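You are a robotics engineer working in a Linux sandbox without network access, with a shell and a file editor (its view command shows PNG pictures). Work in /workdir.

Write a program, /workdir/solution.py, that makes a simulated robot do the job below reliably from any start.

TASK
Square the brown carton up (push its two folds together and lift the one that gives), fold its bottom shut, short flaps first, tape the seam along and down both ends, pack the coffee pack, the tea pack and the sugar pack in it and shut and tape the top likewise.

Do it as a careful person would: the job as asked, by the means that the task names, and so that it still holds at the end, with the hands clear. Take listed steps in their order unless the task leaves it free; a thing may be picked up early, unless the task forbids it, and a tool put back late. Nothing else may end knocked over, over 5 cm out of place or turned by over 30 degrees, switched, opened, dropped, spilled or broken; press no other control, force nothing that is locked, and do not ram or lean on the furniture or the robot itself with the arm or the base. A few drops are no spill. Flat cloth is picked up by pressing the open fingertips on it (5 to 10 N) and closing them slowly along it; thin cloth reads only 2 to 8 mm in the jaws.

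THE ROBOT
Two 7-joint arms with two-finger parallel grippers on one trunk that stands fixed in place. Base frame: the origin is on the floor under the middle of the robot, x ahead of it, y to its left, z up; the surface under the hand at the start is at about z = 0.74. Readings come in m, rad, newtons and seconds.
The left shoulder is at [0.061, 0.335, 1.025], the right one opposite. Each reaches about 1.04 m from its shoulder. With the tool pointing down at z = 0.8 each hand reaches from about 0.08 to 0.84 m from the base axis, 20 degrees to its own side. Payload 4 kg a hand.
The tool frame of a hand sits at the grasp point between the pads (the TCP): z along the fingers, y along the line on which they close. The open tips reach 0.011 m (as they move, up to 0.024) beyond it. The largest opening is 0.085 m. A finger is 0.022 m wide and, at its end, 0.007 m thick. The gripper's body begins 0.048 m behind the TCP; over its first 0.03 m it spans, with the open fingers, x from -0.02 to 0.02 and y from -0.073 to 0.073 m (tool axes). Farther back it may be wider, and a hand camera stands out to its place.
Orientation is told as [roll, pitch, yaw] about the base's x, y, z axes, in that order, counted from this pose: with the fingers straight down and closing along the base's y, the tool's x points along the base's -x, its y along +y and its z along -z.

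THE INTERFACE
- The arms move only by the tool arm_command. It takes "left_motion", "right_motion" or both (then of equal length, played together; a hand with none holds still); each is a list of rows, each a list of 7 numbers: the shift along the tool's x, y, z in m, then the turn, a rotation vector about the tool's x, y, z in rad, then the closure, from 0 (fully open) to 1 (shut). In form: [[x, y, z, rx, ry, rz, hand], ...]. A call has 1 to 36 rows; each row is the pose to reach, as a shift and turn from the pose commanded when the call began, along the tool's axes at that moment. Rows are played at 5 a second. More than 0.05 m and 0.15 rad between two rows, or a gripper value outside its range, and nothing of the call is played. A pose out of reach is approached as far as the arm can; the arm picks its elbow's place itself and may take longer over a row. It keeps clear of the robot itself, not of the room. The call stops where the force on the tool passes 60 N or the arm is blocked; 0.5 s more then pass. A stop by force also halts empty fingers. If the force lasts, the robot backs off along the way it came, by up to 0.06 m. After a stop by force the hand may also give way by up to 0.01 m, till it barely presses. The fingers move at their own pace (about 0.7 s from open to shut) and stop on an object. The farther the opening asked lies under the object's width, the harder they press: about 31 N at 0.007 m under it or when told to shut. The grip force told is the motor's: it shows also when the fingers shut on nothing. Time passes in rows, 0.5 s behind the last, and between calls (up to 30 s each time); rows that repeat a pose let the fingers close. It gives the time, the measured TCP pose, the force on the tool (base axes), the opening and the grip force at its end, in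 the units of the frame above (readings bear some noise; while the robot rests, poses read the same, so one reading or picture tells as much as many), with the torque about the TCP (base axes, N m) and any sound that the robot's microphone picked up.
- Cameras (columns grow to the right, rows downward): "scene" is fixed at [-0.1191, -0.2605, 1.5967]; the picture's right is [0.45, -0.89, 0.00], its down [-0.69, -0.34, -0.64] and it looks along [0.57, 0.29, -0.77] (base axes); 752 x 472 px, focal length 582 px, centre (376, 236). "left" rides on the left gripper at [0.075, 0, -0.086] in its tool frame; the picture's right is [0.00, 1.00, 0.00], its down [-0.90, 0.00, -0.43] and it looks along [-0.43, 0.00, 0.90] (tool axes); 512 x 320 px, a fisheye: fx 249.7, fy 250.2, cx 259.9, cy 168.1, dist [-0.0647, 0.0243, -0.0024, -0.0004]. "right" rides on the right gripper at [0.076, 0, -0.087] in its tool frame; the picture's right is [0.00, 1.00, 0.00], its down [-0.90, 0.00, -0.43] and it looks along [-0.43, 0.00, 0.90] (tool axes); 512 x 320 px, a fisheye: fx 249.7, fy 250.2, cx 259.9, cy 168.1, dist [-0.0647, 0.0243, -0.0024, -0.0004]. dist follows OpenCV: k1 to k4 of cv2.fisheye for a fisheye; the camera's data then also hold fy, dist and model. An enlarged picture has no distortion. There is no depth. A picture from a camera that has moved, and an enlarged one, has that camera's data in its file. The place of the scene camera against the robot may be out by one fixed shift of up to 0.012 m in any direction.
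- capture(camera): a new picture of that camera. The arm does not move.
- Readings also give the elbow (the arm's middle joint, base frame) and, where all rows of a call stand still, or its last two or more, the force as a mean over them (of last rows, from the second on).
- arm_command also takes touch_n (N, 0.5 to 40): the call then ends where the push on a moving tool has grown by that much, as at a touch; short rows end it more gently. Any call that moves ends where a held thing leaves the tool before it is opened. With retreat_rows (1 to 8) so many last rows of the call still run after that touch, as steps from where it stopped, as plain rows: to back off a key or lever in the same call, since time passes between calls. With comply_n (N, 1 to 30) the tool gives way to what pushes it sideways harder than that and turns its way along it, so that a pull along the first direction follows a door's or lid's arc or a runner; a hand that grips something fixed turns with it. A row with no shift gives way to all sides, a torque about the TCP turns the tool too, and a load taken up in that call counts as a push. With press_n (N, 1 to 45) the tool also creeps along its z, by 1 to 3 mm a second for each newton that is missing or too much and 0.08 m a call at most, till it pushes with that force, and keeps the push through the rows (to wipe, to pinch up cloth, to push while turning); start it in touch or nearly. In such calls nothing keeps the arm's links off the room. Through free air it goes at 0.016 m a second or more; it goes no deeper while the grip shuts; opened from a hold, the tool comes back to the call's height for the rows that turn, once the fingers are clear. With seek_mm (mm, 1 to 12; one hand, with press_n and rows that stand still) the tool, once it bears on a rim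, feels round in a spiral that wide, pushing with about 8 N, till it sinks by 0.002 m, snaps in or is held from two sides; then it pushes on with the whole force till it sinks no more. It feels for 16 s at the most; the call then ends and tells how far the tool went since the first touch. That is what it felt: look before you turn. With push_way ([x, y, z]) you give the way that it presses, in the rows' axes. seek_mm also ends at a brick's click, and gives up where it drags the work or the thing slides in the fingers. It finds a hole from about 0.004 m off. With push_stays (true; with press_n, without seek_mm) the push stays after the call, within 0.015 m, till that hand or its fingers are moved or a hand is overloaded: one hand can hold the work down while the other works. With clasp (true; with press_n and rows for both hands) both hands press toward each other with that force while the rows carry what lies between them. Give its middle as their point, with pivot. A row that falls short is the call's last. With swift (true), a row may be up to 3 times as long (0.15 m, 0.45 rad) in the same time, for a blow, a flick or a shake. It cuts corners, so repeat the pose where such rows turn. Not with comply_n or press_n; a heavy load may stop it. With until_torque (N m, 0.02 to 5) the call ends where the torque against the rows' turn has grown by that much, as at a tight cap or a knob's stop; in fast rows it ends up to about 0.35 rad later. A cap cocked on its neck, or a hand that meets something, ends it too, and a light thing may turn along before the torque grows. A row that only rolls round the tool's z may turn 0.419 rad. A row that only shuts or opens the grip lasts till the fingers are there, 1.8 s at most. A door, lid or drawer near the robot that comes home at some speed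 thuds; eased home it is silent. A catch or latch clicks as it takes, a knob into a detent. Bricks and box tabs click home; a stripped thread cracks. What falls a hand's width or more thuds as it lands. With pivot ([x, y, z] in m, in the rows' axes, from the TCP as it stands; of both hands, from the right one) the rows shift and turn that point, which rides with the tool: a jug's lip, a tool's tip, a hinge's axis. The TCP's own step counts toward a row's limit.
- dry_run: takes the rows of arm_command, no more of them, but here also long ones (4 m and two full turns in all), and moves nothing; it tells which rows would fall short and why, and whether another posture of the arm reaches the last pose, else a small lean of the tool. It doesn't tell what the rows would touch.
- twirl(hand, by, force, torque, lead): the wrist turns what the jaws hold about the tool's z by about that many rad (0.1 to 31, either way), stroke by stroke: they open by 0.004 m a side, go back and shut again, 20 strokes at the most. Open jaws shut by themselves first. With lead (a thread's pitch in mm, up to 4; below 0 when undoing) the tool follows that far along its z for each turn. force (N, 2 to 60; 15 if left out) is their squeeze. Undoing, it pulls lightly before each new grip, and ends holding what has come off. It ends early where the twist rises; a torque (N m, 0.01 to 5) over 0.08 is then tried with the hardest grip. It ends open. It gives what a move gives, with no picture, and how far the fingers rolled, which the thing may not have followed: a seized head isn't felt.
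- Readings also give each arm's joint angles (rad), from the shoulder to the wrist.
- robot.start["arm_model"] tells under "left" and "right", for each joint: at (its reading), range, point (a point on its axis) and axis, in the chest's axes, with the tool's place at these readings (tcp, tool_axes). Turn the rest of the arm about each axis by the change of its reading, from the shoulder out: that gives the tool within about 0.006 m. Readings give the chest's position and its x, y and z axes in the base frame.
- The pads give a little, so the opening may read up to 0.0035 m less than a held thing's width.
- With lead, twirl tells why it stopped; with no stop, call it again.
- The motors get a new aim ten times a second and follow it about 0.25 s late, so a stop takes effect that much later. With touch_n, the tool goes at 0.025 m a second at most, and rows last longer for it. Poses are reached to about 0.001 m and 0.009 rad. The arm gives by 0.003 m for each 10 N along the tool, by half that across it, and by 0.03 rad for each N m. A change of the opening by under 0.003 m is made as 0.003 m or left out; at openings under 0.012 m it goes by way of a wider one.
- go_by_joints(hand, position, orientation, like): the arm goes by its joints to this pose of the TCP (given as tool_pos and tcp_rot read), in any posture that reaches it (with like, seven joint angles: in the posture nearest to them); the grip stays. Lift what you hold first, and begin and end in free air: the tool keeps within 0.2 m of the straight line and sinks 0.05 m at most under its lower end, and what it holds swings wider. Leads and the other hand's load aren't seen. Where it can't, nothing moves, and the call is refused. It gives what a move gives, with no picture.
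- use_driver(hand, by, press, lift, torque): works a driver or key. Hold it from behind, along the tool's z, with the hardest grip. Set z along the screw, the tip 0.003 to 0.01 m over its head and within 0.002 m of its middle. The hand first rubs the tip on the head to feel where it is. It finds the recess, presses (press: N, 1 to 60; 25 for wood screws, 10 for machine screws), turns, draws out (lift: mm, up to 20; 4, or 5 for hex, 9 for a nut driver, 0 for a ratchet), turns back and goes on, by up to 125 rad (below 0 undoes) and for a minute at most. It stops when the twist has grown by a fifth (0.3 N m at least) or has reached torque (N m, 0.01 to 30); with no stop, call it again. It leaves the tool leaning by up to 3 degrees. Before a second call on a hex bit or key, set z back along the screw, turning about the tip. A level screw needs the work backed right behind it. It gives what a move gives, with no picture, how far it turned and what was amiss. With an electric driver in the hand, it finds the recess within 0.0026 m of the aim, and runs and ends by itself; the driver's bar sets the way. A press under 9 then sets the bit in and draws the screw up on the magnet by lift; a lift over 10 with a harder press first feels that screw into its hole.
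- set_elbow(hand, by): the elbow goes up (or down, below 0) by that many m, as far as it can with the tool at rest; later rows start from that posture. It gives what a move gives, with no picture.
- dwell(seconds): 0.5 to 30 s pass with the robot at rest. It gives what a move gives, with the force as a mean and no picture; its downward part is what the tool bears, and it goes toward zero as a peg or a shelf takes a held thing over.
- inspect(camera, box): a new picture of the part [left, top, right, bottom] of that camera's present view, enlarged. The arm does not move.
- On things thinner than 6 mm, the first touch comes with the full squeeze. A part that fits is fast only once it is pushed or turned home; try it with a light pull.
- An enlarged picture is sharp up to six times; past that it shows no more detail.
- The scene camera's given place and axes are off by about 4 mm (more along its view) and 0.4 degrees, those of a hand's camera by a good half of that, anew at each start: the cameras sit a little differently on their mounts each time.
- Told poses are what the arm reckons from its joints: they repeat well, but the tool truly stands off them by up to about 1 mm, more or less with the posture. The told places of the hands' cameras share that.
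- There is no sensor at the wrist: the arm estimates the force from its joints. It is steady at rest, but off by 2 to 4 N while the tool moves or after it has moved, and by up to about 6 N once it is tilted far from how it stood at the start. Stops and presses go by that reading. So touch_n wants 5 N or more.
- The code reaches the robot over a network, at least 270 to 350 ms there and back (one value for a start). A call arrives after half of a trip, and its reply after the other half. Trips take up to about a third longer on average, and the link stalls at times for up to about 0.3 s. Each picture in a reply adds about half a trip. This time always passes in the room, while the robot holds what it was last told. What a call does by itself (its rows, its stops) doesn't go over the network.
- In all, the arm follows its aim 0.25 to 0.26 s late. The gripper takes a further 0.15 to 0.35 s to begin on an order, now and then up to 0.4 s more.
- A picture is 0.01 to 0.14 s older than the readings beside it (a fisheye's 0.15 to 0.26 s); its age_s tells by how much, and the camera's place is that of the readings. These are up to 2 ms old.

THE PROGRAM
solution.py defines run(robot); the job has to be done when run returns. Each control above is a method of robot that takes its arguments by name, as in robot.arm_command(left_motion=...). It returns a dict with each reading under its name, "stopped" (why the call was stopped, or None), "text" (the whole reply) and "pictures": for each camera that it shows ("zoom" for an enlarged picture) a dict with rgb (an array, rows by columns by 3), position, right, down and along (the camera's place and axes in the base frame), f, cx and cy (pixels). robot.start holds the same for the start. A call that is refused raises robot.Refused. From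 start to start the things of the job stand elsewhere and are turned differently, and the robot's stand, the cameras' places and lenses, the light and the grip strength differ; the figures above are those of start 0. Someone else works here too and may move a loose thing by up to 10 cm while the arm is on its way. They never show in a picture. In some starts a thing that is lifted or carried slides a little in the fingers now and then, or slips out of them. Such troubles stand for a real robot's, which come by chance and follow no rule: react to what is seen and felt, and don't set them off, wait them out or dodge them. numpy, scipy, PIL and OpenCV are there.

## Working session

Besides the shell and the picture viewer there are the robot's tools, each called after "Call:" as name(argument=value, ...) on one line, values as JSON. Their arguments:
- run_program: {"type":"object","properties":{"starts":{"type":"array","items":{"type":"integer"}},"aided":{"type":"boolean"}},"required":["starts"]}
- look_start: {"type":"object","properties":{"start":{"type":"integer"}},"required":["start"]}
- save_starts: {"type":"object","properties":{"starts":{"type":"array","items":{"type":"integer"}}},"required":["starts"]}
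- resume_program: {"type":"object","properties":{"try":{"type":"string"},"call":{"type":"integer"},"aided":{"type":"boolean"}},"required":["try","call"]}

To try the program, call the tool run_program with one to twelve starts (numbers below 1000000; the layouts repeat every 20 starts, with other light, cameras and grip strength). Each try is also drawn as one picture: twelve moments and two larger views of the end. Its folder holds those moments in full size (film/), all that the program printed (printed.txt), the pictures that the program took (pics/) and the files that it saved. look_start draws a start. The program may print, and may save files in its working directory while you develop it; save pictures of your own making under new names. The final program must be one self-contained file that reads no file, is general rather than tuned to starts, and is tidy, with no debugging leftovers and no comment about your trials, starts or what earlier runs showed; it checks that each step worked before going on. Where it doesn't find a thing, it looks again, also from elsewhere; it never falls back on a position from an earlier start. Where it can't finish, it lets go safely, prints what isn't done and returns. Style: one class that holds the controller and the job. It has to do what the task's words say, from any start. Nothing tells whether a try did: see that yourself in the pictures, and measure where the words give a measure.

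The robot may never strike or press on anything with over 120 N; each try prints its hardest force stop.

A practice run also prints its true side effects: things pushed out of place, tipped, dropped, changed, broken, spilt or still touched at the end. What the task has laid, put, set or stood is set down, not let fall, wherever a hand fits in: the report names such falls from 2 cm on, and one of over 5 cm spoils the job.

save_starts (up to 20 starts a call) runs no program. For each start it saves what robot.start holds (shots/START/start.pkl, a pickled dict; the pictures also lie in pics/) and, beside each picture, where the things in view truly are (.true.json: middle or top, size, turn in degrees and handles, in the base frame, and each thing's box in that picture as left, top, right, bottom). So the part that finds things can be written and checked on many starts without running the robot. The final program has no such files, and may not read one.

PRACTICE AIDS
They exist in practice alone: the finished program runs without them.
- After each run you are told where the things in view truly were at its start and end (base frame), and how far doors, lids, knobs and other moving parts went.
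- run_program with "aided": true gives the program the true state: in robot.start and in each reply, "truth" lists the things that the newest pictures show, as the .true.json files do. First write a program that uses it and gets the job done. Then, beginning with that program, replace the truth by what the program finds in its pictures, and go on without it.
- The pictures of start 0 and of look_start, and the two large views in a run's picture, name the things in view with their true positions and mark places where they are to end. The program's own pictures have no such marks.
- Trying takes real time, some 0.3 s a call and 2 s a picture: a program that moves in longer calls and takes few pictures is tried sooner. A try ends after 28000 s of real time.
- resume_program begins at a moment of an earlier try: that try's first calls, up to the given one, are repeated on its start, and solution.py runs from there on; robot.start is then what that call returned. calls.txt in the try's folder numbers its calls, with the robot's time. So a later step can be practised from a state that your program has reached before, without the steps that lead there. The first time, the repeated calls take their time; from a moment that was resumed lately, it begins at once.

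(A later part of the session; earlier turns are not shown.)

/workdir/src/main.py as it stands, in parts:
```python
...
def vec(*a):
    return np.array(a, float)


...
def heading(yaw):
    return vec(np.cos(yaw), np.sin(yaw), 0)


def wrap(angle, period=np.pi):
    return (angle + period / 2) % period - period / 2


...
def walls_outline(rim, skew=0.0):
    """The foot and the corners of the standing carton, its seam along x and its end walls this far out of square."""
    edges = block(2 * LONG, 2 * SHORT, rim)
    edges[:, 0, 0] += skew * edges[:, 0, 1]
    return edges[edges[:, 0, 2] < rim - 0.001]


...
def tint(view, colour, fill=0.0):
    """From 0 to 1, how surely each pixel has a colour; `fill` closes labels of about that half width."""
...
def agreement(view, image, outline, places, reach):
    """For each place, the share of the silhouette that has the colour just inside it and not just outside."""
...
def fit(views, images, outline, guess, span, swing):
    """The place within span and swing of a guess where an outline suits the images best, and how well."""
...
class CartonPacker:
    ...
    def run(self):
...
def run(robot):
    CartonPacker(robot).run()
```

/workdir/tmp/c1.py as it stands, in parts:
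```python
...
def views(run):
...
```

```bash
cd /workdir && sed -n 820,1208p src/main.py
```

```text
            return [pose(hand, there, air, roll, 0, squeeze) for roll in np.linspace(roll_from, roll_to, 13)]

        def turned(hand, up, gap):
            return pose(hand, there, end + up, roll_to, last_tilt, gap)

        self.approach({h: [pose(h, here, start + 0.13, roll_from, 30, 0.06), pose(h, here, start, roll_from, 30, 0),
                           *turning(h), turned(h, 0, 0)] for h in HANDS})
        self.both(lambda h: [pose(h, here, start, roll_from, 30, 0.025)])
        if not self.clasp(lambda h: [pose(h, here, start, roll_from, 30, squeeze)], Y, 8):
            return False
        self.both(lambda h: [pose(h, here, start + 0.04, roll_from, 30, squeeze), pose(h, here, air, roll_from, 15, squeeze),
                             pose(h, there, air, roll_from, 0, squeeze)], speed=0.1, spin=0.4)
        self.both(turning, spin=0.5)
        self.both(lambda h: [pose(h, there, air, roll_to, last_tilt / 2, squeeze), turned(h, 0.02, squeeze)], speed=0.1, spin=0.4)
        self.both(lambda h: [turned(h, 0, squeeze), turned(h, 0, 0.01)], speed=0.04)
        self.clasping = False
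        self.both(lambda h: [turned(h, 0, 0.04), turned(h, 0.15, 0.05)])
        return True

    def clasp(self, poses, line, least):
        """Bring the hands together along a line; tell if each of them presses on the carton, else part them again."""
        self.both(poses, speed=0.04)
        self.clasping = (self.force("left") - self.force("right")) @ line > 2 * least
        if not self.clasping:
            self.spread(0.03, 0, speed=0.04)
        return self.clasping

    def swivel(self, place, rim, yaw):
        """Clasp the standing carton from left and right and slide it to the work spot, turned to this yaw."""
        skew = wrap(place[2], np.pi / 2)
        half = LONG if abs(np.sin(place[2])) > 0.7 else SHORT
        here, there = vec(place[0], place[1], skew), vec(*self.spot[:2], skew + yaw - place[2])

        def pose(hand, share, gap, up=0.0):
            where = here + share * (there - here)
            out = SIDE[hand] * turn(Z, where[2]) @ Y
            return tip_at(on_table(where) + (half + gap) * out + (rim - 0.03 + up) * Z, leaning(out, 4, -out), 0.06, 1)

        def arc(hand):
            return [pose(hand, share, -0.003) for share in np.linspace(0, 1, 10)]

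        self.approach({h: [pose(h, 0, 0.025, 0.13), *arc(h)] for h in HANDS})
        self.both(lambda h: [pose(h, 0, 0.025)])
        if not self.clasp(lambda h: arc(h)[:1], turn(Z, skew) @ Y, 3):
            return
        self.both(arc, speed=0.08, spin=0.4)
        self.both(lambda h: [pose(h, 1, 0.012)], speed=0.04)
        self.clasping = False
        self.both(lambda h: [pose(h, 1, 0.012, 0.05), pose(h, 0.83, 0.04, 0.09), pose(h, 0.55, 0.06, 0.13),
                             pose(h, 0.28, 0.06, 0.13), pose(h, 0, 0.06, 0.13)])

    def settle(self, rim, yaw):
        """The place of the standing carton, once it is at the work spot with its seam at this yaw."""
        for _ in range(4):
            place, self.views = self.find_carton(rim, yaw)
            if (abs(place - vec(*self.spot[:2], yaw)) < (0.015, 0.015, 0.09)).all():
                return place
            self.swivel(place, rim, yaw)
        raise Failed("the carton does not stay at the work spot")

    def quarter_turn(self, place, rim):
        yaw = np.pi / 2 * round(place[2] / (np.pi / 2))
        self.swivel(place, rim, yaw + self.sense() * np.pi / 2)
        return self.settle(rim, np.pi / 2 - yaw)

    def sense(self):
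        """Which way the carton is turned: the arm on whose side it stands takes the far wall."""
        return 1 if self.spot[1] < 0.03 else -1

    def fold_short(self, place, rim, over):
        """Fold both short flaps in, past shut, and hold them till their creases have set."""
        def pose(hand, angle):
            out, a = SIDE[hand] * heading(place[2]), rad(angle)
            along, face = Z * np.cos(a) - out * np.sin(a), out * np.cos(a) + Z * np.sin(a)
            point = on_table(place) + 0.1 * out + (rim - BOARD) * Z + np.interp(angle, [68, 88], [0.056, 0.042]) * along
            return tip_at(point + BOARD * face, leaning(out, 15, out), 0.0, np.interp(angle, [68, 88], [-1, 1]))

        self.approach({h: [moved(pose(h, -20), 0.06 * Z), pose(h, 90)] for h in HANDS})
        self.both(lambda h: [pose(h, -20)])
        self.both(lambda h: [pose(h, a) for a in (*range(-10, over, 10), over)], speed=0.05)
        self.call("dwell", seconds=6)
        self.both(lambda h: [pose(h, a) for a in range(over - 10, int(0.6 * over) - 20, -10)], speed=0.05)
        self.spread(0.03, 0.08)

    def short_flaps_down(self, place, rim):
        """Tell by a look straight down whether neither short flap still stands."""
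        self.approach({h: [(on_table(place, vec(0.127 * SIDE[h], 0, rim + 0.15)), axes(-Z, -SIDE[h] * Y), 0.085)] for h in HANDS})
        for hand in HANDS:
            view = self.look(hand)
            flap = [[on_table(place, vec(SIDE[hand] * LONG, y, rim + z)) for y in (-0.03, 0, 0.03)] for z in (0.045, 0.06)]
            if sample(view, tint(view, "brown"), np.array(flap)).mean() > 0.7:
                return False
        return True

    def fold_long(self, place, rim, packed):
        """Fold both long flaps shut and hold them till their creases have set."""
        left = heading(place[2] + np.pi / 2)

        def pose(hand, angle, up=0.0):
            out, a = SIDE[hand] * left, rad(angle)
            along, face = Z * np.cos(a) - out * np.sin(a), out * np.cos(a) + Z * np.sin(a)
            point = on_table(place) + 0.07 * out + (rim + up) * Z + np.interp(angle, [58, 72], [0.052, 0.032]) * along
            return tip_at(point + BOARD * face, leaning(out, 25, out), 0.04, np.interp(angle, [58, 72], [-1, 1]))

        def fold(hand):
            return [*(pose(hand, a) for a in range(-10, 91, 10)), pose(hand, 90, -0.008)]

        def pin(up):
            return tip_at(on_table(place) + 0.026 * left + (rim + up) * Z, leaning(left, 5, left), 0.085)

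        routes = {h: [pose(h, -20, 0.06), *fold(h)] for h in HANDS}
        if packed:      # the short flaps could not be bent far, so one hand keeps them down at first
            self.approach(dict(routes, left=[pin(0.11), pin(0), *fold("left")]))
            self.move("left", pin(0.05), pin(0), speed=0.06)
            if self.move("left", pin(-0.03), speed=0.02, touch_n=15):
                self.shift("left", -0.003 * Z, speed=0.02)
            self.move("right", pose("right", -20))
            self.move("right", *fold("right"), speed=0.05)
            self.move("left", pin(0.095), pose("left", -20, 0.05), pose("left", -20), speed=0.1)
            self.move("left", *fold("left"), speed=0.05)
        else:
            self.approach(routes)
            self.both(lambda h: [pose(h, -20)])
            self.both(fold, speed=0.05)
        self.call("dwell", seconds=4)
        shut = all(self.force(hand)[2] < 25 for hand in HANDS)
        self.spread(0.02, 0.05, speed=0.05)
        if not shut:
            raise Failed("the long flaps do not lie flat")

    def shut(self, rim, packed):
        for _ in range(3):
            place = self.settle(rim, np.pi / 2)
            self.fold_short(place, rim, 108 if packed else 158)
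            if self.short_flaps_down(place, rim):
                return self.fold_long(self.quarter_turn(self.settle(rim, np.pi / 2), rim), rim, packed)
        raise Failed("the short flaps do not stay down")

    def turn_upright(self):
        if not any(self.roll_over(self.settle(BOTTOM_RIM, np.pi / 2), 0.10, 0.0755, 205, 25, 30) for _ in range(3)):
            raise Failed("the carton could not be clasped")
        self.settle(TOP_RIM, np.pi / 2)

    # ---- the tape gun

    def gun_grip(self, place, upturned=False):
        return on_table(place, HANDLE_END if upturned else GRIP_FROM_HUB), axes(-Z, heading(place[2]))

    def hub_in_hand(self):
        """Where the hub of the held gun is, in the axes of the hand."""
        view, (p, R), step = self.look("right"), self.measured("right"), 0.0005
        plane = HUB + step * np.dstack([*np.mgrid[-100:100, -100:100], np.zeros((200, 200))])
        red = (sample(view, tint(view, "red"), p + plane @ R.T) > 0.5).astype(np.uint8)
        rims = cv2.findContours(cv2.morphologyEx(red, cv2.MORPH_OPEN, np.ones((5, 5), np.uint8)),
                                cv2.RETR_EXTERNAL, cv2.CHAIN_APPROX_NONE)[0]
        if not rims:
            return np.full(3, np.inf)
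        (column, row), radius = cv2.minEnclosingCircle(max(rims, key=cv2.contourArea))
        camera = (view["position"] - p) @ R
        return camera + (plane[0, 0] + step * vec(row, column, 0) - camera) * HUB_RADIUS / (radius * step)

    def seated(self, pose):
        """The hand's pose that puts the gun where it would be at this pose had it not slid in the jaws."""
        pitch = 0.9 * self.slid[2] / HUB[0]
        R = pose[1] @ turn(Y, pitch)
        return pose[0] - (self.slid[0] + pitch * HUB[2]) * R[:, 0], R

    def swing(self):
        """Poses that turn the gun from lying at its home to upright, its nose always just over the table."""
        start = self.gun_grip(self.gun_home)[0]
        end, poses = vec(min(start[0], 0.45), self.spot[1] - 0.23, 0), []
        for share, pitch in ((0, 0), (0.25, 3), (0.5, 10), (0.7, 22), (0.85, 38), (0.95, 55), (1, 72), (1, 90)):
            nose = heading(self.gun_home[2] * (1 - share) - share * np.pi / 2)
            R = axes(-Z, nose) @ turn(Y, -rad(pitch))
            height = TABLE + np.interp(pitch, [55, 72], [0.006, 0.02]) - (GUN_CORNERS @ R[2]).min()
            poses.append((vec(*(start + share * (end - start))[:2], height), R))
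        return poses

    def find_gun(self, then):
        """Bring the right hand over the gun's handle, where a close look shows it."""
        for _ in range(4):
            expected = self.places["gun"]
            p, R = self.gun_grip(expected)
            self.approach({"right": [(p + 0.17 * Z, R, 0.05), self.gun_grip(expected, self.upturned), *then]})
            if not self.look_closely("right", "gun"):
                self.search("gun")
            elif (abs(wrap(self.places["gun"] - expected, 2 * np.pi)) < (0.012, 0.012, 0.15)).all():
                return
        raise Failed("the tape gun could not be reached")

    def grip_gun(self):
        grip = self.gun_grip(self.places["gun"], self.upturned)
        self.move("right", moved(grip, 0.1 * Z), moved(grip, 0.04 * Z))
        if self.move("right", grip, touch_n=12) or not self.grip("right", HANDLE_WIDTH):
            raise Slipped("the tape gun is not in the jaws")
        self.seat, self.slid = self.hub_in_hand(), np.zeros(3)

    def turn_gun_over(self):
        """Lift the upturned gun by its handle's end, so that it swings down in the jaws, and lay it on its other side."""
        length, over = 0.275, vec(self.spot[0], self.spot[1] - 0.26, TABLE)

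        def pose(back, height, lean):
            return over - back * Y + height * Z, leaning(-Y, lean, -Y)

        p, R = self.gun_grip(self.places["gun"], True)
        height = 0.33 if p[1] < self.spot[1] - 0.1 else 0.5
        turning = min(([(over - 0.07 * Y + height * Z, axes(-Z, heading(yaw))) for yaw in np.linspace(self.places["gun"][2], end, 5)]
                       for end in (-np.pi / 2, 3 * np.pi / 2)), key=lambda poses: self.posture("right", [(p, R), *poses])[1])
        self.find_gun([*turning, pose(0, 0.3, 50)])
        self.grip_gun()
        self.jaws("right", HANDLE_WIDTH - 0.003)
        self.move("right", (p + 0.25 * Z, R), moved(self.overhead("right", (p, R)), (height - 0.35) * Z), *turning, speed=0.12)
        self.jaws("right", 0.01)
        self.move("right", pose(0.07, 0.33, 0), pose(0, 0.3, 50), speed=0.1, spin=0.5)
        self.move("right", pose(0, 0.17, 50), touch_n=7)
        height = self.p["right"][2] - TABLE
        steep = np.arcsin(min(height / length, 0.99))
        arc = [pose(length * (np.cos(a) - np.cos(steep)), 0.027 + (height - 0.027) * np.sin(a) / np.sin(steep),
                    np.interp(a, [0.2, 0.8], [0, 50])) for a in np.linspace(steep, 0, 9)]
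        self.move("right", *arc[:-1], speed=0.06, spin=0.4)
        self.move("right", arc[-1], touch_n=10)
        self.release("right", 0.05)
        self.shift("right", 0.1 * Z)
        self.search("gun")

    def gun_slid(self):
        """Note how the gun has moved in the jaws, and tell how far."""
        self.slid = np.clip(self.hub_in_hand() - self.seat, -0.02, 0.02)
        return abs(self.slid).max()

    def lay_gun_down(self):
        """Set the held gun down at its home, from just above."""
        self.gun_slid()
        grip = self.seated(self.gun_grip(self.gun_home))
        self.move("right", moved(grip, -0.012 * Z), touch_n=10)
        self.release("right", 0.05)
        self.move("right", moved(grip, 0.17 * Z))
        self.places["gun"] = self.gun_home

    def gun_at_home(self):
        return not self.upturned and (abs(wrap(self.places["gun"] - self.gun_home, 2 * np.pi)) < (0.02, 0.02, 0.15)).all()

    def bring_gun_home(self):
        home = self.gun_grip(self.gun_home)
        self.search("gun")
        for _ in range(5):
            if self.upturned:
                self.turn_gun_over()
                continue
            self.find_gun([home])
            if self.gun_at_home():
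                return
            up = Z * (0.02 if abs(wrap(self.places["gun"][2] - self.gun_home[2], 2 * np.pi)) < 0.6 else 0.2)
            self.grip_gun()
            self.move("right", (self.p["right"] + up, self.R["right"]), moved(home, up), moved(home, 0.02 * Z), speed=0.15)
            self.lay_gun_down()
        raise Failed("the tape gun could not be put back")

    def tape(self, rim, end, leeway):
        """Lay one strip up the far end wall and along the seam, and note whether it ran unbroken."""
        def hold(up):
            return tip_at(on_table(place, vec(-0.06, 0, rim + up)), leaning(-X, 25, X), 0.06, -1)

        def gun(x, up, y=0.0):
            R = turn(Z, place[2]) @ axes(Y, -Z)
            return self.seated((on_table(place, vec(x, y, rim + up)) - R @ ROLLER, R))

        def roll_to(x):
            ahead = (x - (self.p["right"] + self.R["right"] @ ROLLER - on_table(place)) @ heading(place[2])) * heading(place[2])
            still = [(self.p["right"], self.R["right"])] * 5
            self.move("right", *still, moved(still[0], ahead), speed=0.03, press_n=9, push_way=(-Z @ self.R["right"]).tolist())

        place, swing, self.slid = self.settle(rim, 0), self.swing(), np.zeros(3)
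        low = 0.035 - rim
        self.find_gun([*swing, gun(0.13, low), gun(-0.09, 0.01)])
        if not self.gun_at_home():
            raise Slipped("the tape gun is not at its place")
        self.approach({"left": [hold(0.1), hold(0)]})
        self.move("left", hold(0.06), hold(-0.0055), speed=0.05)
        if not 3 < self.force("left")[2] < 25:
            raise Failed("the flaps do not lie flat under the hand")
        self.grip_gun()
        self.move("right", *swing, speed=0.12, spin=0.5)
        if self.gun_slid() < leeway:
            self.move("right", gun(0.13, low, -0.13), gun(0.13, low), gun(0.13, -0.062), speed=0.12)
            if self.gun_slid() < leeway:
                self.move("right", gun(0.119, -0.062), gun(0.103, -0.052), gun(0.103, -0.042), speed=0.02)
                self.heard = []
                self.move("right", gun(0.103, 0.005), gun(0.102, 0.016), gun(0.092, 0.012), speed=0.02)
                roll_to(0.03)
                self.move("left", hold(0.03), moved(hold(0.12), 0.22 * Y))
                roll_to(-0.088)
                self.strips[end] = "snap" not in self.heard and self.heard.count("rip") >= 6
                p, R = gun(-0.075, 0.09)
                self.move("right", gun(-0.088, 0.03), (p, turn(Y, rad(20)) @ R), speed=0.1)     # drawn away and tipped, the tape parts
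                self.move("right", gun(-0.05, 0.035, -0.08), gun(-0.03, 0.0, -0.15), swing[-1], speed=0.2)
            else:
                self.move("right", gun(0.13, low + 0.01), gun(0.13, low + 0.01, -0.13), swing[-1], speed=0.1)
        self.move("right", *swing[::-1], speed=0.12, spin=0.5)
        self.lay_gun_down()
        if not (self.look_closely("right", "gun") and self.gun_at_home()):
            raise Slipped("the tape gun is not at its place")

    def taped(self, place, rim):
        """Whether tape shows all along the seam, and for each hand whether it does on the end wall that it faces."""
        def redder(view, points):
            across = np.array([0, 0.008, -0.008, 0.045, -0.045, 0.052, -0.052])[:, None] * Y
            colour = sample(view, view["colour"], on_table(place, np.array(points)[:, None] + across))
            redness = colour[..., 0] / (colour[..., 1] + 1e-6)
            return redness[:, :3].mean(1) > 1.07 * redness[:, 3:].mean(1)

        seam = np.any([redder(view, [vec(x, 0, rim) for x in np.linspace(-0.08, 0.08, 11)]) for view in self.views], 0)
        ends = {view["hand"]: redder(view, [vec(SIDE[view["hand"]] * LONG, 0, rim - down) for down in (0.012, 0.022, 0.032)])
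                for view in self.views}
        return seam.all(), {hand: end.sum() >= 2 for hand, end in ends.items()}

    def lay_strip(self, rim, end):
        for leeway in np.linspace(0.007, 0.017, 6):
            try:
                if self.places["gun"] is None:
                    self.bring_gun_home()
                if not self.strips[end]:
                    self.tape(rim, end, leeway)
                if self.strips[end]:
                    return
            except Slipped as reason:
                print(f"The hands look for the tape gun, because {reason}.")
                self.release("right", 0.06)
                self.places["gun"] = None
        raise Failed("no unbroken strip of tape could be laid")

    def seal(self, rim):
        """Tape the seam from each end wall in turn, until it is covered and taped down both."""
        self.strips = [False, False]
        leaving = "left" if self.sense() > 0 else "right"
        for attempt in range(6):
            end = attempt % 2
            if not self.strips[end]:
                self.lay_strip(rim, end)
            place = self.quarter_turn(self.settle(rim, 0), rim)
            seam, ends = self.taped(place, rim)
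            self.strips[end] = ends[leaving] and seam
            if all(self.strips) and all(ends.values()):
                return
            self.swivel(place, rim, (1 + self.sense()) * np.pi / 2)
        raise Failed("the tape does not cover the seam and both ends")

    # ---- the job

    def steps(self):
        return [("find the things", self.survey),
                ("make room for the carton", self.make_room),
                ("square the carton up", self.square_up),
                ("fold the bottom shut", lambda: self.shut(BOTTOM_RIM, False)),
                ("tape the bottom", lambda: self.seal(BOTTOM_RIM)),
                ("turn the carton upright", self.turn_upright),
                ("pack the coffee, the tea and the sugar", self.fill),
                ("fold the top shut", lambda: self.shut(TOP_RIM, True)),
                ("tape the top", lambda: self.seal(TOP_RIM))]

    def let_go(self):
        """Set down whatever the hands hold and take them out of the way."""
        if self.clasping:
            self.spread(0, -0.12, touch_n=8)
            apart = 0.03 * unit(self.p["left"] - self.p["right"])
            self.both(lambda h: [(self.p[h] + SIDE[h] * apart, self.R[h])], speed=0.04)
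        for hand in HANDS:
            if self.held[hand]:
                upright = axes(-Z, np.cross(Z, self.R[hand][:, 1]))
                self.move(hand, (vec(*self.p[hand][:2], TABLE + 0.02), upright), touch_n=8)
                self.release(hand, self.opening(hand) + 0.012)
        self.rise(*HANDS)

    def run(self):
        steps = self.steps()
        try:
            while steps:
                steps[0][1]()
                print("Done:", steps.pop(0)[0])
        except (Failed, self.robot.Refused) as reason:
            print(f"Stopped, because {reason}. Not done:", "; ".join(name for name, _ in steps))
        try:
            self.let_go()
        except (Failed, self.robot.Refused) as reason:
            print(f"The hands could not be taken clear, because {reason}.")


def run(robot):
    CartonPacker(robot).run()
```

```bash
cd /workdir && cat src/dev.py; cat mk2.py; cat lg.py; cat sv.py; cat fm.py
```

```text
# ======== development only ========
import pickle, base64, zlib, sys, time as _time
_fit = fit
FITS = []
def fit(*a):
    r = _fit(*a); FITS.append(round(float(r[1]), 2)); return r

class Dev(CartonPacker):
    def __init__(self, robot):
        if STATE:
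            S = pickle.loads(zlib.decompress(base64.b64decode(STATE)))
            robot.start = dict(robot.start, arm_model=S["model"]); robot.start.setdefault("chest position", S["chest"])
        super().__init__(robot)
        self.T, self.shots, self.depth = {}, [], 0
        if STATE:
            self.__dict__.update(S); self.g = {h: self.opening(h) for h in HANDS}
        if STATE and self.gun_home is None and "gun" in self.places: self.gun_home = self.places["gun"]
    def note(self, *a):
        print(f"{self.now['time']:.0f}", *a)
    def st(self, hand):
        L = self.now
        return f"{hand[0]}{np.round(L[hand+'_tool_pos'],4).tolist()} F{L[hand+'_force']} w{L[hand+'_gripper_width']}"
    def call(self, control, **args):
        who = [f.f_code.co_name for f in self.frames() if f.f_code.co_name not in ("call", "play", "follow", "move", "both", "shift", "<lambda>", "wrapper", "<listcomp>", "<genexpr>")][0]
        try:
            r = super().call(control, **args)
        except self.robot.Refused as e:
            self.note("REFUSED", who, control, args.get("hand"), str(e)[:200]); raise
        if control == "capture":
            self.T.update({t["name"].replace("brown carton ", ""): t for t in r.get("truth", [])}); self.lastT = r.get("truth", [])
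        else:
            hands = [h for h in HANDS if h + "_motion" in args or args.get("hand") == h] or HANDS
            extra = [l[:150] for l in r["text"].split("\n") if any(k in l for k in ("reach", "heard", "slid", "short"))]
            if r["stopped"]: extra.append("touch" if "as much as was asked" in r["stopped"] else "STOP " + r["stopped"][:110])
            if extra or who not in ("approach", "rise", "jaws", "spread"):
                self.note("  .", who, *[self.st(h) for h in hands], *(["! " + " | ".join(extra)] if extra else []))
        return r
    def frames(self):
        f = sys._getframe(1)
        while f: yield f; f = f.f_back
    def posture(self, hand, poses):
        q, cost = super().posture(hand, poses)
        if cost > 0.9 and sys._getframe(1).f_code.co_name == "approach": self.note("cost", hand, sys._getframe(2).f_code.co_name, np.round(q, 1), round(cost, 2))
        return q, cost
    def look(self, hand):
        v = super().look(hand)
        self.shots.append(dict(time=self.now["time"], view={k: x for k, x in v.items() if k != "colour"}, truth=getattr(self, "lastT", []), cast=self.cast[hand],
                               who=[f.f_code.co_name for f in self.frames()][1:5]))
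        return v
    def carton_truth(self):
        T = self.T; c = T.get("brown carton")
        if not c: return ""
        return f"true {c['centre']} {c['yaw']:.0f} " + " ".join(f"{''.join(w[0] for w in k.split())}={v['now']:.0f}" for k, v in sorted(T.items()) if abs(v.get("now", 0)) > 1.5)
    def find(self, name, views):
        FITS.clear(); ok = super().find(name, views); p = self.places.get(name, np.zeros(3))
        t = self.T.get({"gun": "red tape gun", "flat carton": "brown carton"}.get(name, name + " pack")); e = ""
        if t and ok:
            c, yaw = vec(*t["centre"]), rad(t["yaw"])
            if name == "gun": c = vec(*t["handles"][0]) + turn(Z, yaw) @ vec(0.131, 0.0265, 0)
            if name == "flat carton": c = c + 0.07 * heading(yaw); yaw += np.pi / 2
            e = f"err {np.round((p[:2]-c[:2])*1e3,1).tolist()} {np.degrees(wrap(p[2]-yaw)):.1f}"
        self.note("find", name + "(up)" * (name == "gun" and self.upturned), ok, np.round(p, 3).tolist(), FITS, e); return ok
    def find_carton(self, rim, yaw):
        FITS.clear()
        try: p, v = super().find_carton(rim, yaw)
        except Failed: self.note("carton?", FITS, self.carton_truth()); raise
        self.note("carton", np.round(p, 4).tolist(), FITS, self.carton_truth()); return p, v
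    def look_at(self, place):
        self.T = {}; return super().look_at(place)
    def roll_over(self, place, *a):
        self.note("roll", np.round(place, 4).tolist(), FITS[-7:], self.carton_truth()); return super().roll_over(place, *a)
    def open_out(self, place, *a):
        self.note("open", np.round(place, 4).tolist(), a, FITS[-7:], self.carton_truth()); super().open_out(place, *a)
    def choose_spot(self):
        super().choose_spot(); self.note("spot", np.round(self.spot, 3), "edge", GRID[self.bench][:, 0].min().round(3), "left", GRID[self.bench][:, 1].max().round(3))
    def hub_in_hand(self):
        h = super().hub_in_hand(); self.note("hub", np.round(h * 1e3, 1), "T", np.round(vec(*self.now["right_ft_torque"]) @ self.R["right"], 2), "grip", self.now["right_grip_force"]); return h
    def taped(self, *a):
        r = super().taped(*a); self.note("taped", bool(r[0]), {h: bool(e) for h, e in r[1].items()}); return r
    def stow(self, name):
        try: super().stow(name)
        finally: self.note("stowed", name, FITS[-1:], self.T.get(name + " pack", {}).get("centre"))
    def steps(self):
        def wrap_step(k, step):
            def wrapper():
                S = {n: v for n, v in self.__dict__.items() if n not in ("robot", "now", "shots", "views", "T", "lastT")}
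                pickle.dump((self.now["time"], S), open(f"state{k}.pkl", "wb")); self.note("== step", k, f"cpu {_time.process_time():.0f}")
                step()
            return wrapper
        return [(n, wrap_step(k, s)) for k, (n, s) in enumerate(super().steps())][FIRST:LAST] + [("extra", lambda: extra(self))]

def run(robot):
    import io, contextlib
    job, out = Dev(robot), io.StringIO()
    try:
        with contextlib.redirect_stdout(out):
            job.run()
    finally:
        open("log.txt", "w").write(out.getvalue())
        pickle.dump(job.shots, open("shots.pkl", "wb"))
        print("\n".join(l[:200] for l in out.getvalue().split("\n") if l.startswith(("Stopped", "The "))) or "all done")
"""mk2.py [run first [last]] | final"""
import os,sys,glob,pickle,base64,zlib,re
a=sys.argv[1:]; main=open('src/main.py').read()
if a[:1]==['final']:
    open('solution.py','w').write(main); sys.exit()
state=None; first=0; last=None
if a and a[0]!='-':
    d=sorted(glob.glob('runs/'+a[0]+'*'))[0]; first=int(a[1]); t,S=pickle.load(open(f'{d}/state{first}.pkl','rb'))
    state=base64.b64encode(zlib.compress(pickle.dumps(S))).decode()
    L=[l.split() for l in open(d+'/calls.txt') if l[0].isdigit()]
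    print('resume',d,min(L,key=lambda l:abs(float(l[1])-t)),t)
if len(a)>2: last=int(a[2])
open('solution.py','w').write(main[:main.index('def run(robot):')]+open('src/dev.py').read()+(open(os.environ['X']).read() if 'X' in os.environ else '\ndef extra(self): pass\n')+f'\nSTATE={state!r}\nFIRST,LAST={first},{last}\n')
"""lg.py run [start [from to] [grep]] : compact view of dev logs"""
import sys,glob,re
a=sys.argv[1:]
ds=sorted(glob.glob(f'runs/{a[0]}*'+(f'_start{a[1]}' if len(a)>1 and a[1]!='-' else '')))
for d in ds:
    L=open(d+'/log.txt').read().split('\n')
    L=[re.sub(r'STOP stopped in row \d+ \((\w)\w+ hand\): the held thing left the tool.*',r'left-tool(\1)',l).replace(', ',',').replace('  . ','') for l in L if l and not l.startswith('Done')]
    if len(a)>=4 and a[2][0].isdigit():
        t=0
        for l in L:
            if l[0].isdigit(): t=float(l.split()[0])
            if float(a[2])<=t<=float(a[3]) and (len(a)<5 or re.search(a[4],l)): print(l[:190])
    else:
        print('##',d[5:],L[-1].split()[0])
        pat=a[2] if len(a)>2 else r'^The|^Stopped|REFUSED|reach|STOP|thud|False|carton\?|cost .* ([2-9]\.|\d\d+\.)\d+$'
        for l in L:
            if re.search(pat,l): print('  ',l[:190])
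"""sv.py run who-filter cols scale [slice] : montage of the program's views (shots.pkl) -> tmp/a.png"""
import sys,glob,pickle,numpy as np,cv2
d=sorted(glob.glob('runs/'+sys.argv[1]+'*'))[-1]
S=pickle.load(open(d+'/shots.pkl','rb')); a=sys.argv[2:]+[None]*4
if a[0] and a[0]!='all':
    if a[0][0].isdigit():
        lo,hi=map(float,a[0].split('-')); S=[s for s in S if lo<=s['time']<=hi]
    else: S=[s for s in S if any(k in s['who'] for k in a[0].split(','))]
if a[3]: S=eval('S['+a[3]+']') if ':' in a[3] else [S[int(i)] for i in a[3].split(',')]
c=int(a[1] or 3); k=float(a[2] or 1); ims=[]
for s in S:
    im=cv2.resize(s['view']['rgb'],None,fx=k,fy=k,interpolation=cv2.INTER_AREA if k<1 else cv2.INTER_CUBIC).copy()
    cv2.putText(im,f"{s['time']:.0f} {s['view']['hand'][0]} {s['who'][0]}",(3,14),0,0.45,(0,255,255),1); ims.append(im)
while len(ims)%c: ims.append(ims[0]*0)
cv2.imwrite('tmp/a.png',np.vstack([np.hstack(ims[i:i+c]) for i in range(0,len(ims),c)])[...,::-1]); print(len(S))
"""fm.py run slice cols scale [x0 y0 x1 y1] : montage of film frames -> tmp/a.png"""
import cv2,glob,numpy as np,sys
a=sys.argv[1:]; f=sorted(glob.glob(sorted(glob.glob('runs/'+a[0]+'*'))[-1]+'/film/*'))
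f=eval('f['+a[1]+']') if ':' in a[1] else [f[int(i)] for i in a[1].split(',')]
c=int(a[2]); k=float(a[3]); ims=[]
for x in f:
    im=cv2.imread(x)
    if len(a)>4: x0,y0,x1,y1=map(int,a[4:8]); im=im[y0:y1,x0:x1]
    im=cv2.resize(im,None,fx=k,fy=k,interpolation=cv2.INTER_AREA if k<1 else cv2.INTER_CUBIC).copy(); cv2.putText(im,x.split('/')[-1][:-4],(3,14),0,0.45,(0,255,255),1); ims.append(im)
while len(ims)%c: ims.append(ims[0]*0)
cv2.imwrite('tmp/a.png',np.vstack([np.hstack(ims[i:i+c]) for i in range(0,len(ims),c)]))
```

```bash
cd /workdir && python3 lg.py 047 | cut -c1-170 | head -120
```

```text
## 047_start106 Stopped,because
   576 taped True {'left': True,'right': False}
   The coffee slipped out of the hand; looking for it.
   Stopped,because the coffee could not be gripped. Not done: pack the coffee,the tea and the sugar; fold the top shut; tape the top; extra
## 047_start110 1418
   522 taped True {'left': True,'right': False}
   1210 taped True {'left': True,'right': False}
## 047_start112 Stopped,because
   The hands look for the tape gun,because the right hand lost what it held.
   Stopped,because the carton does not stay at the work spot. Not done: tape the bottom; turn the carton upright; pack the coffee,the tea and the sugar; fold the top shut
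## 047_start113 3272
   36 find tea False [0.0,0.0,0.0] [0.47,0.23,0.21,0.18] 
   54 find tea False [0.0,0.0,0.0] [0.49,0.23,0.21,0.15] 
   602 taped True {'left': False,'right': False}
   1279 taped True {'left': True,'right': False}
   2077 taped True {'left': False,'right': False}
   2384 taped True {'left': True,'right': False}
   2600 taped True {'left': False,'right': True}
   2724 taped True {'left': True,'right': False}
   The hands look for the tape gun,because the tape gun is not in the jaws.
   The hands look for the tape gun,because the tape gun is not in the jaws.
## 047_start114 Stopped,because
   37 find tea False [0.0,0.0,0.0] [0.5,0.28,0.23,0.25] 
   55 find tea False [0.0,0.0,0.0] [0.46,0.27,0.19,0.12] 
   565 taped True {'left': True,'right': False}
   Stopped,because the sugar is not to be seen in the carton. Not done: pack the coffee,the tea and the sugar; fold the top shut; tape the top; extra
## 047_start116 1591
   588 taped True {'left': True,'right': False}
   1286 taped True {'left': True,'right': False}
## 047_start117 1930
   551 taped True {'left': True,'right': False}
   806 taped True {'left': False,'right': True}
   924 taped True {'left': True,'right': False}
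   The sugar slipped out of the hand; looking for it.
   1300 find sugar False [0.7,0.14,0.01] [0.44,0.2,0.16,0.26] 
   1723 taped True {'left': True,'right': False}
## 047_start118 1420
   522 taped True {'left': True,'right': False}
   1214 taped True {'left': True,'right': False}
```

```bash
cd /workdir && python3 lg.py 047 112 330 2000 | cut -c1-175 | head -120
```

```text
349 carton [0.4482,-0.0111,1.5812] [0.94,0.67,0.7,0.74,0.76,0.77] true [0.378,-0.011,0.861] -91 bw=91 lbf=89 lw=89 rbf=90 rw=89
372 swivel l[0.4464,0.1278,0.9008] F[0.0,-1.5,-1.3] w0.0605 r[0.4495,-0.15,0.8996] F[-0.2,-0.1,0.5] w0.0605
374 clasp l[0.4469,0.1039,0.8998] F[-1.1,6.6,-0.1] w0.0605 r[0.4494,-0.1269,0.9009] F[0.1,-7.8,1.9] w0.0605
380 swivel l[0.3345,-0.0149,0.8998] F[-9.1,-1.2,-1.8] w0.0605 r[0.5655,-0.0157,0.9016] F[7.5,0.2,0.3] w0.0605
381 swivel l[0.3241,-0.0154,0.9011] F[-2.0,-1.7,-1.1] w0.0605 r[0.5756,-0.0151,0.9003] F[-1.2,-0.4,-0.2] w0.0605
386 swivel l[0.4465,0.1638,1.0298] F[0.5,-1.2,-0.4] w0.0605 r[0.4497,-0.1852,1.0306] F[0.9,0.2,0.1] w0.0605
408 carton [0.4489,-0.0118,-0.0196] [0.72,0.73,0.68,0.59,0.52,0.7] true [0.45,-0.086,0.861] -1 bw=89 lbf=89 lw=91 rbf=90 rw=91
416 fold_long l[0.4512,0.0985,0.9755] F[-2.1,0.8,1.1] w0.04 r[0.4462,-0.1224,0.9765] F[-0.8,-0.1,2.1] w0.0403
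419 fold_long l[0.4506,0.0271,0.9382] F[-1.3,4.5,6.5] w0.04 r[0.449,-0.0509,0.9384] F[-1.6,-4.3,10.6] w0.0409
424 fold_long l[0.4505,0.0271,0.9382] F[-0.2,4.1,7.3] w0.04 r[0.449,-0.0508,0.9384] F[-1.6,-4.2,10.8] w0.0409
426 == step 4 cpu 12
433 carton [0.4493,-0.0093,-0.0225] [0.8,0.75,0.71,0.61,0.55,0.69] true [0.45,-0.083,0.861] -1 bbf=52 bw=89 fbf=52 lbf=89 lw=91 rbf=90 rw=91
443 find gun True [0.539,-0.364,0.439] [1.0,0.27] err [2.9,3.2] 0.1
451 tape l[0.3921,-0.0093,0.9342] F[1.6,-0.4,9.2] w0.0617
452 grip_gun r[0.4869,-0.4186,0.8102] F[-0.8,0.3,1.2] w0.0505
455 grip_gun r[0.4869,-0.4181,0.7702] F[-1.0,0.2,1.3] w0.0505
456 hub [ 70.3 -27.7 -26.3] T [-0.28 -0.27 -0.07] grip 41.9
465 tape r[0.4506,-0.245,0.9496] F[0.4,1.6,1.1] w0.022
465 hub [ 69.9 -27.7 -26.6] T [-0.06  0.71  0.3 ] grip 41.6
470 tape r[0.612,-0.0139,1.0274] F[0.7,1.4,0.5] w0.022
470 hub [ 69.9 -28.2 -26.3] T [-0.03  0.75  0.23] grip 42.0
473 tape r[0.5877,-0.0148,1.0482] F[7.5,0.1,0.0] w0.022 ! heard: rip
477 tape r[0.5735,-0.0134,1.1022] F[0.9,1.4,1.4] w0.022 ! heard: rip,rip,rip
481 roll_to r[0.5114,-0.0118,1.0992] F[0.8,0.6,4.2] w0.022 ! heard: rip,rip
483 tape l[0.3918,0.0396,0.9837] F[-1.2,0.0,-1.8] w0.0605 ! heard: rip | left-tool(l)
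485 tape l[0.3921,0.2129,1.0534] F[0.2,-0.7,-0.6] w0.0605
491 roll_to r[0.3945,-0.0098,1.0991] F[1.4,0.8,4.3] w0.022 ! heard: rip,rip,rip
493 tape r[0.4063,-0.0091,1.1791] F[0.3,0.8,1.4] w0.022 ! heard: snap
496 tape r[0.4503,-0.245,0.9493] F[1.5,0.4,1.8] w0.022
499 tape r[0.4534,-0.2611,0.906] F[-1.9,0.3,2.5] w0.0105 ! left-tool(r)
The hands look for the tape gun,because the right hand lost what it held.
518 find gun True [0.411,-0.224,-1.37] [0.71,0.18,0.14] err [3.4,-3.6] 2.5
526 find gun True [0.409,-0.221,-1.416] [1.0,0.22] err [1.8,-1.1] -0.1
528 grip_gun r[0.3722,-0.1567,0.8102] F[-2.1,0.4,1.8] w0.0505
530 grip_gun r[0.3721,-0.1563,0.7701] F[-0.8,1.2,1.4] w0.0505
532 hub [ 70.1 -28.2 -26.2] T [-0.08  0.12 -0.06] grip 42.0
539 bring_gun_home r[0.4832,-0.4233,0.7906] F[0.1,1.2,-1.8] w0.022
539 hub [ 70.3 -28.3 -24.9] T [-0.43 -0.29  0.07] grip 41.3
541 lay_gun_down r[0.4831,-0.4226,0.7703] F[-1.6,0.8,-2.6] w0.022 ! touch
544 lay_gun_down r[0.4837,-0.4225,0.9397] F[-1.9,1.0,0.2] w0.0505
549 find gun True [0.537,-0.368,0.422] [1.0,0.23] err [2.1,2.9] 0.2
563 carton [0.4512,0.0497,1.2552] [0.21,0.67,0.5,0.52,0.52,0.52,0.51] true [0.418,0.013,0.861] -16 bbf=90 bw=89 fbf=90 lbf=90 lw=91 rbf=90 rw=91
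586 swivel l[0.4941,0.1824,0.9002] F[-1.5,-0.4,1.0] w0.0605 r[0.4078,-0.0829,0.901] F[-0.8,0.8,0.3] w0.0605
588 clasp l[0.4857,0.1553,0.9004] F[-0.2,-1.2,-0.4] w0.0605 r[0.4165,-0.0559,0.9006] F[0.1,0.2,0.6] w0.0605
611 carton [0.4501,0.047,1.2504] [0.22,0.68,0.48,0.52,0.52,0.52,0.51] true [0.416,0.011,0.861] -17 bbf=90 bw=89 fbf=90 lbf=90 lw=91 rbf=90 rw=91
635 swivel l[0.4944,0.179,0.9004] F[-0.2,-0.4,-0.9] w0.0605 r[0.4063,-0.0849,0.9006] F[-1.0,1.1,0.9] w0.0605
636 clasp l[0.4856,0.1525,0.9006] F[-1.3,-0.1,-2.3] w0.0605 r[0.4151,-0.0586,0.9006] F[-1.4,1.2,0.7] w0.0605
660 carton [0.45,0.0443,1.2568] [0.27,0.67,0.47,0.51,0.52,0.52,0.52] true [0.414,0.009,0.861] -18 bbf=90 bw=89 fbf=90 lbf=90 lw=91 rbf=90 rw=91
683 swivel l[0.4926,0.1769,0.8997] F[0.8,0.0,-0.6] w0.0605 r[0.4072,-0.0882,0.9003] F[-0.5,1.5,0.8] w0.0605
684 clasp l[0.4841,0.1501,0.9006] F[1.0,1.3,0.7] w0.0605 r[0.4158,-0.0611,0.9001] F[-1.1,1.7,0.4] w0.0605
708 carton [0.4485,0.0433,1.2523] [0.25,0.67,0.46,0.51,0.53,0.53,0.52] true [0.413,0.007,0.861] -18 bbf=90 bw=89 fbf=90 lbf=90 lw=91 rbf=90 rw=91
732 swivel l[0.4919,0.1757,0.8999] F[0.4,-1.4,-1.9] w0.0605 r[0.4048,-0.0887,0.8999] F[-0.2,0.7,1.3] w0.0605
733 clasp l[0.4835,0.1485,0.9005] F[-0.5,-0.5,-1.5] w0.0605 r[0.4136,-0.0625,0.8997] F[-1.4,0.8,0.6] w0.0605
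Stopped,because the carton does not stay at the work spot. Not done: tape the bottom; turn the carton upright; pack the coffee,the tea and the sugar; fold the top shut; tape t
```

```bash
cd /workdir && cat tmp/c1.py; python3 sv.py 047_start112 540-570 2 1.2
```

```text
import pickle,glob,sys,numpy as np
exec(open('src/main.py').read())
def views(run):
    S=pickle.load(open(run+'/shots.pkl','rb')); S=[s for s in S if 'find_carton' in s['who']]
    out=[]
    for a,b in zip(S[::2],S[1::2]):
        T={t['name']:t for s in (a,b) for t in s['truth']}
        vs=[]
        for s in (a,b):
            v=s['view']; rgb=cv2.GaussianBlur(v['rgb'].astype(np.float32),(0,0),0.6)+2
            vs.append(dict(v,colour=(rgb/(255*s['cast'])).astype(np.float32)))
        c=T.get('brown carton')
        if not c: continue
        w=[T.get('brown carton '+k+' wall') for k in ('back','left','right')]
        m=vec(*c['centre']); rim=BOTTOM_RIM if m[2]>0.83 else TOP_RIM
        if w[0]: mid=(m+w[0]['centre'])/2
        elif w[1] and w[2]: mid=(vec(*w[1]['centre'])+w[2]['centre'])/2
        elif 'brown carton inside top' in T: mid=vec(*T['brown carton inside top']['centre'])
        else: continue
        yaw=wrap(rad(c['yaw'])-np.pi/4)+np.pi/4
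        out.append((a['time'],vs,vec(mid[0],mid[1],yaw),rim))
    return out
def proj(v,P):
    d=P-v['position']; x,y,z=d@v['right'],d@v['down'],d@v['along']; r=np.hypot(x,y); a=np.arctan2(r,z); s=a*np.polyval([*v['dist'][::-1],1],a*a)/r
    return np.c_[v['cx']+v['f']*x*s,v['cy']+v['fy']*y*s]
if __name__=='__main__':
    L=[x for x in views(sys.argv[1]) if abs(x[0]-float(sys.argv[2]))<5][0]; t,vs,true,rim=L
    rows=[]
    for v in vs:
        im=v['rgb'].copy(); ti=(np.dstack([tint(v,'brown')]*3)*255).astype(np.uint8)
        for p in proj(v,on_table(true,walls_outline(rim)[:,0])):
            for i in (im,ti): cv2.circle(i,tuple(np.round(p).astype(int)),1,(0,255,0),-1)
        rows.append(np.hstack([im,ti]))
    cv2.imwrite('tmp/a.png',np.vstack(rows)[...,::-1])
3
```

View /workdir/tmp/a.png

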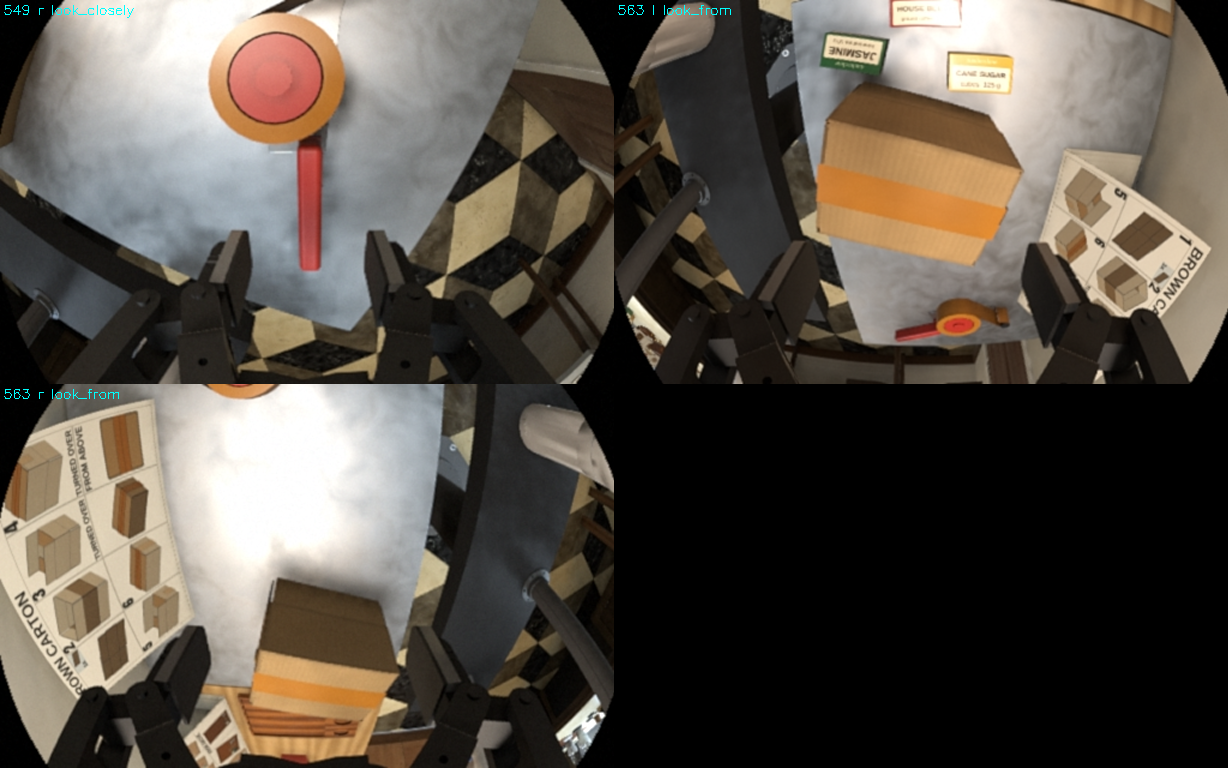

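```bash
cd /workdir && nproc && cat > tmp/c2.py <<'EOF'
import sys,glob,time
sys.argv=sys.argv[:1]
src=open('tmp/c1.py').read(); exec(src[:src.index("if __name__")])
from multiprocessing import Pool
def job(run):
    rng=np.random.default_rng(abs(hash(run))%1000); out=[]
    for t,vs,true,rim in views(run)[::3]:
        images=[tint(v,'brown') for v in vs]; soft=[cv2.GaussianBlur(i,(0,0),1.6) for i in images]
        o=walls_outline(rim)
        def rate(p): return sum(agreement(v,i,o,p[None],0.004)[0] for v,i in zip(vs,images))
        p0,s0=fit(vs,images,o,true,0.024,0.12)
        a=rng.uniform(0,6.28); g=true+vec(*rng.uniform(0.02,0.12)*heading(a)[:2],rng.uniform(-0.6,0.6))
        pn,sn=fit(vs,images,o,g,0.024,0.12)
        t0=time.time()
        C=[fit(vs,images,o,g+vec(dx,dy,dz),0.045,np.pi/4) for dx in(-.08,0,.08) for dy in(-.08,0,.08) for dz in (0,np.pi/2)]
        p,s=max(C,key=lambda c:rate(c[0]))
        ok=lambda p: np.linalg.norm(p[:2]-true[:2])<0.012 and abs(wrap(p[2]-true[2]))<0.12
        wrong=[(rate(c[0]),c[1]) for c in C+[(pn,sn)] if np.linalg.norm(c[0][:2]-true[:2])>0.02 or abs(wrap(c[0][2]-true[2]))>0.2]
        out.append((run[5:],t,s0,rate(p0),ok(p),max(w[0] for w in wrong),max(w[1] for w in wrong),time.time()-t0))
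    return out
if __name__=='__main__':
    R=sum(Pool(4).map(job,sorted(glob.glob('runs/04[67]_start*'))),[])
    A=np.array([r[2:] for r in R],float); print(len(R))
    np.set_printoptions(precision=2,suppress=True)
    for k,n in enumerate(('true max','true sum','ok','wrong sum','wrong max','sec')): print(n,np.percentile(A[:,k],[0,2,10,50,90,98,100]))
    for r in R:
        if not r[4] or r[3]<r[5]+0.1: print(r)
EOF
time python3 tmp/c2.py
```

```text
2
117
true max [0.67 0.7  0.82 0.95 1.   1.   1.  ]
true sum [1.05 1.12 1.26 1.69 1.9  1.97 1.99]
ok [1. 1. 1. 1. 1. 1. 1.]
wrong sum [0.43 0.51 0.6  0.69 0.88 0.98 1.01]
wrong max [0.3  0.35 0.39 0.6  0.72 0.73 0.73]
sec [0.53 0.55 0.57 1.35 1.75 1.91 2.03]
real	0m43.352s
user	1m23.086s
sys	0m1.204s
```

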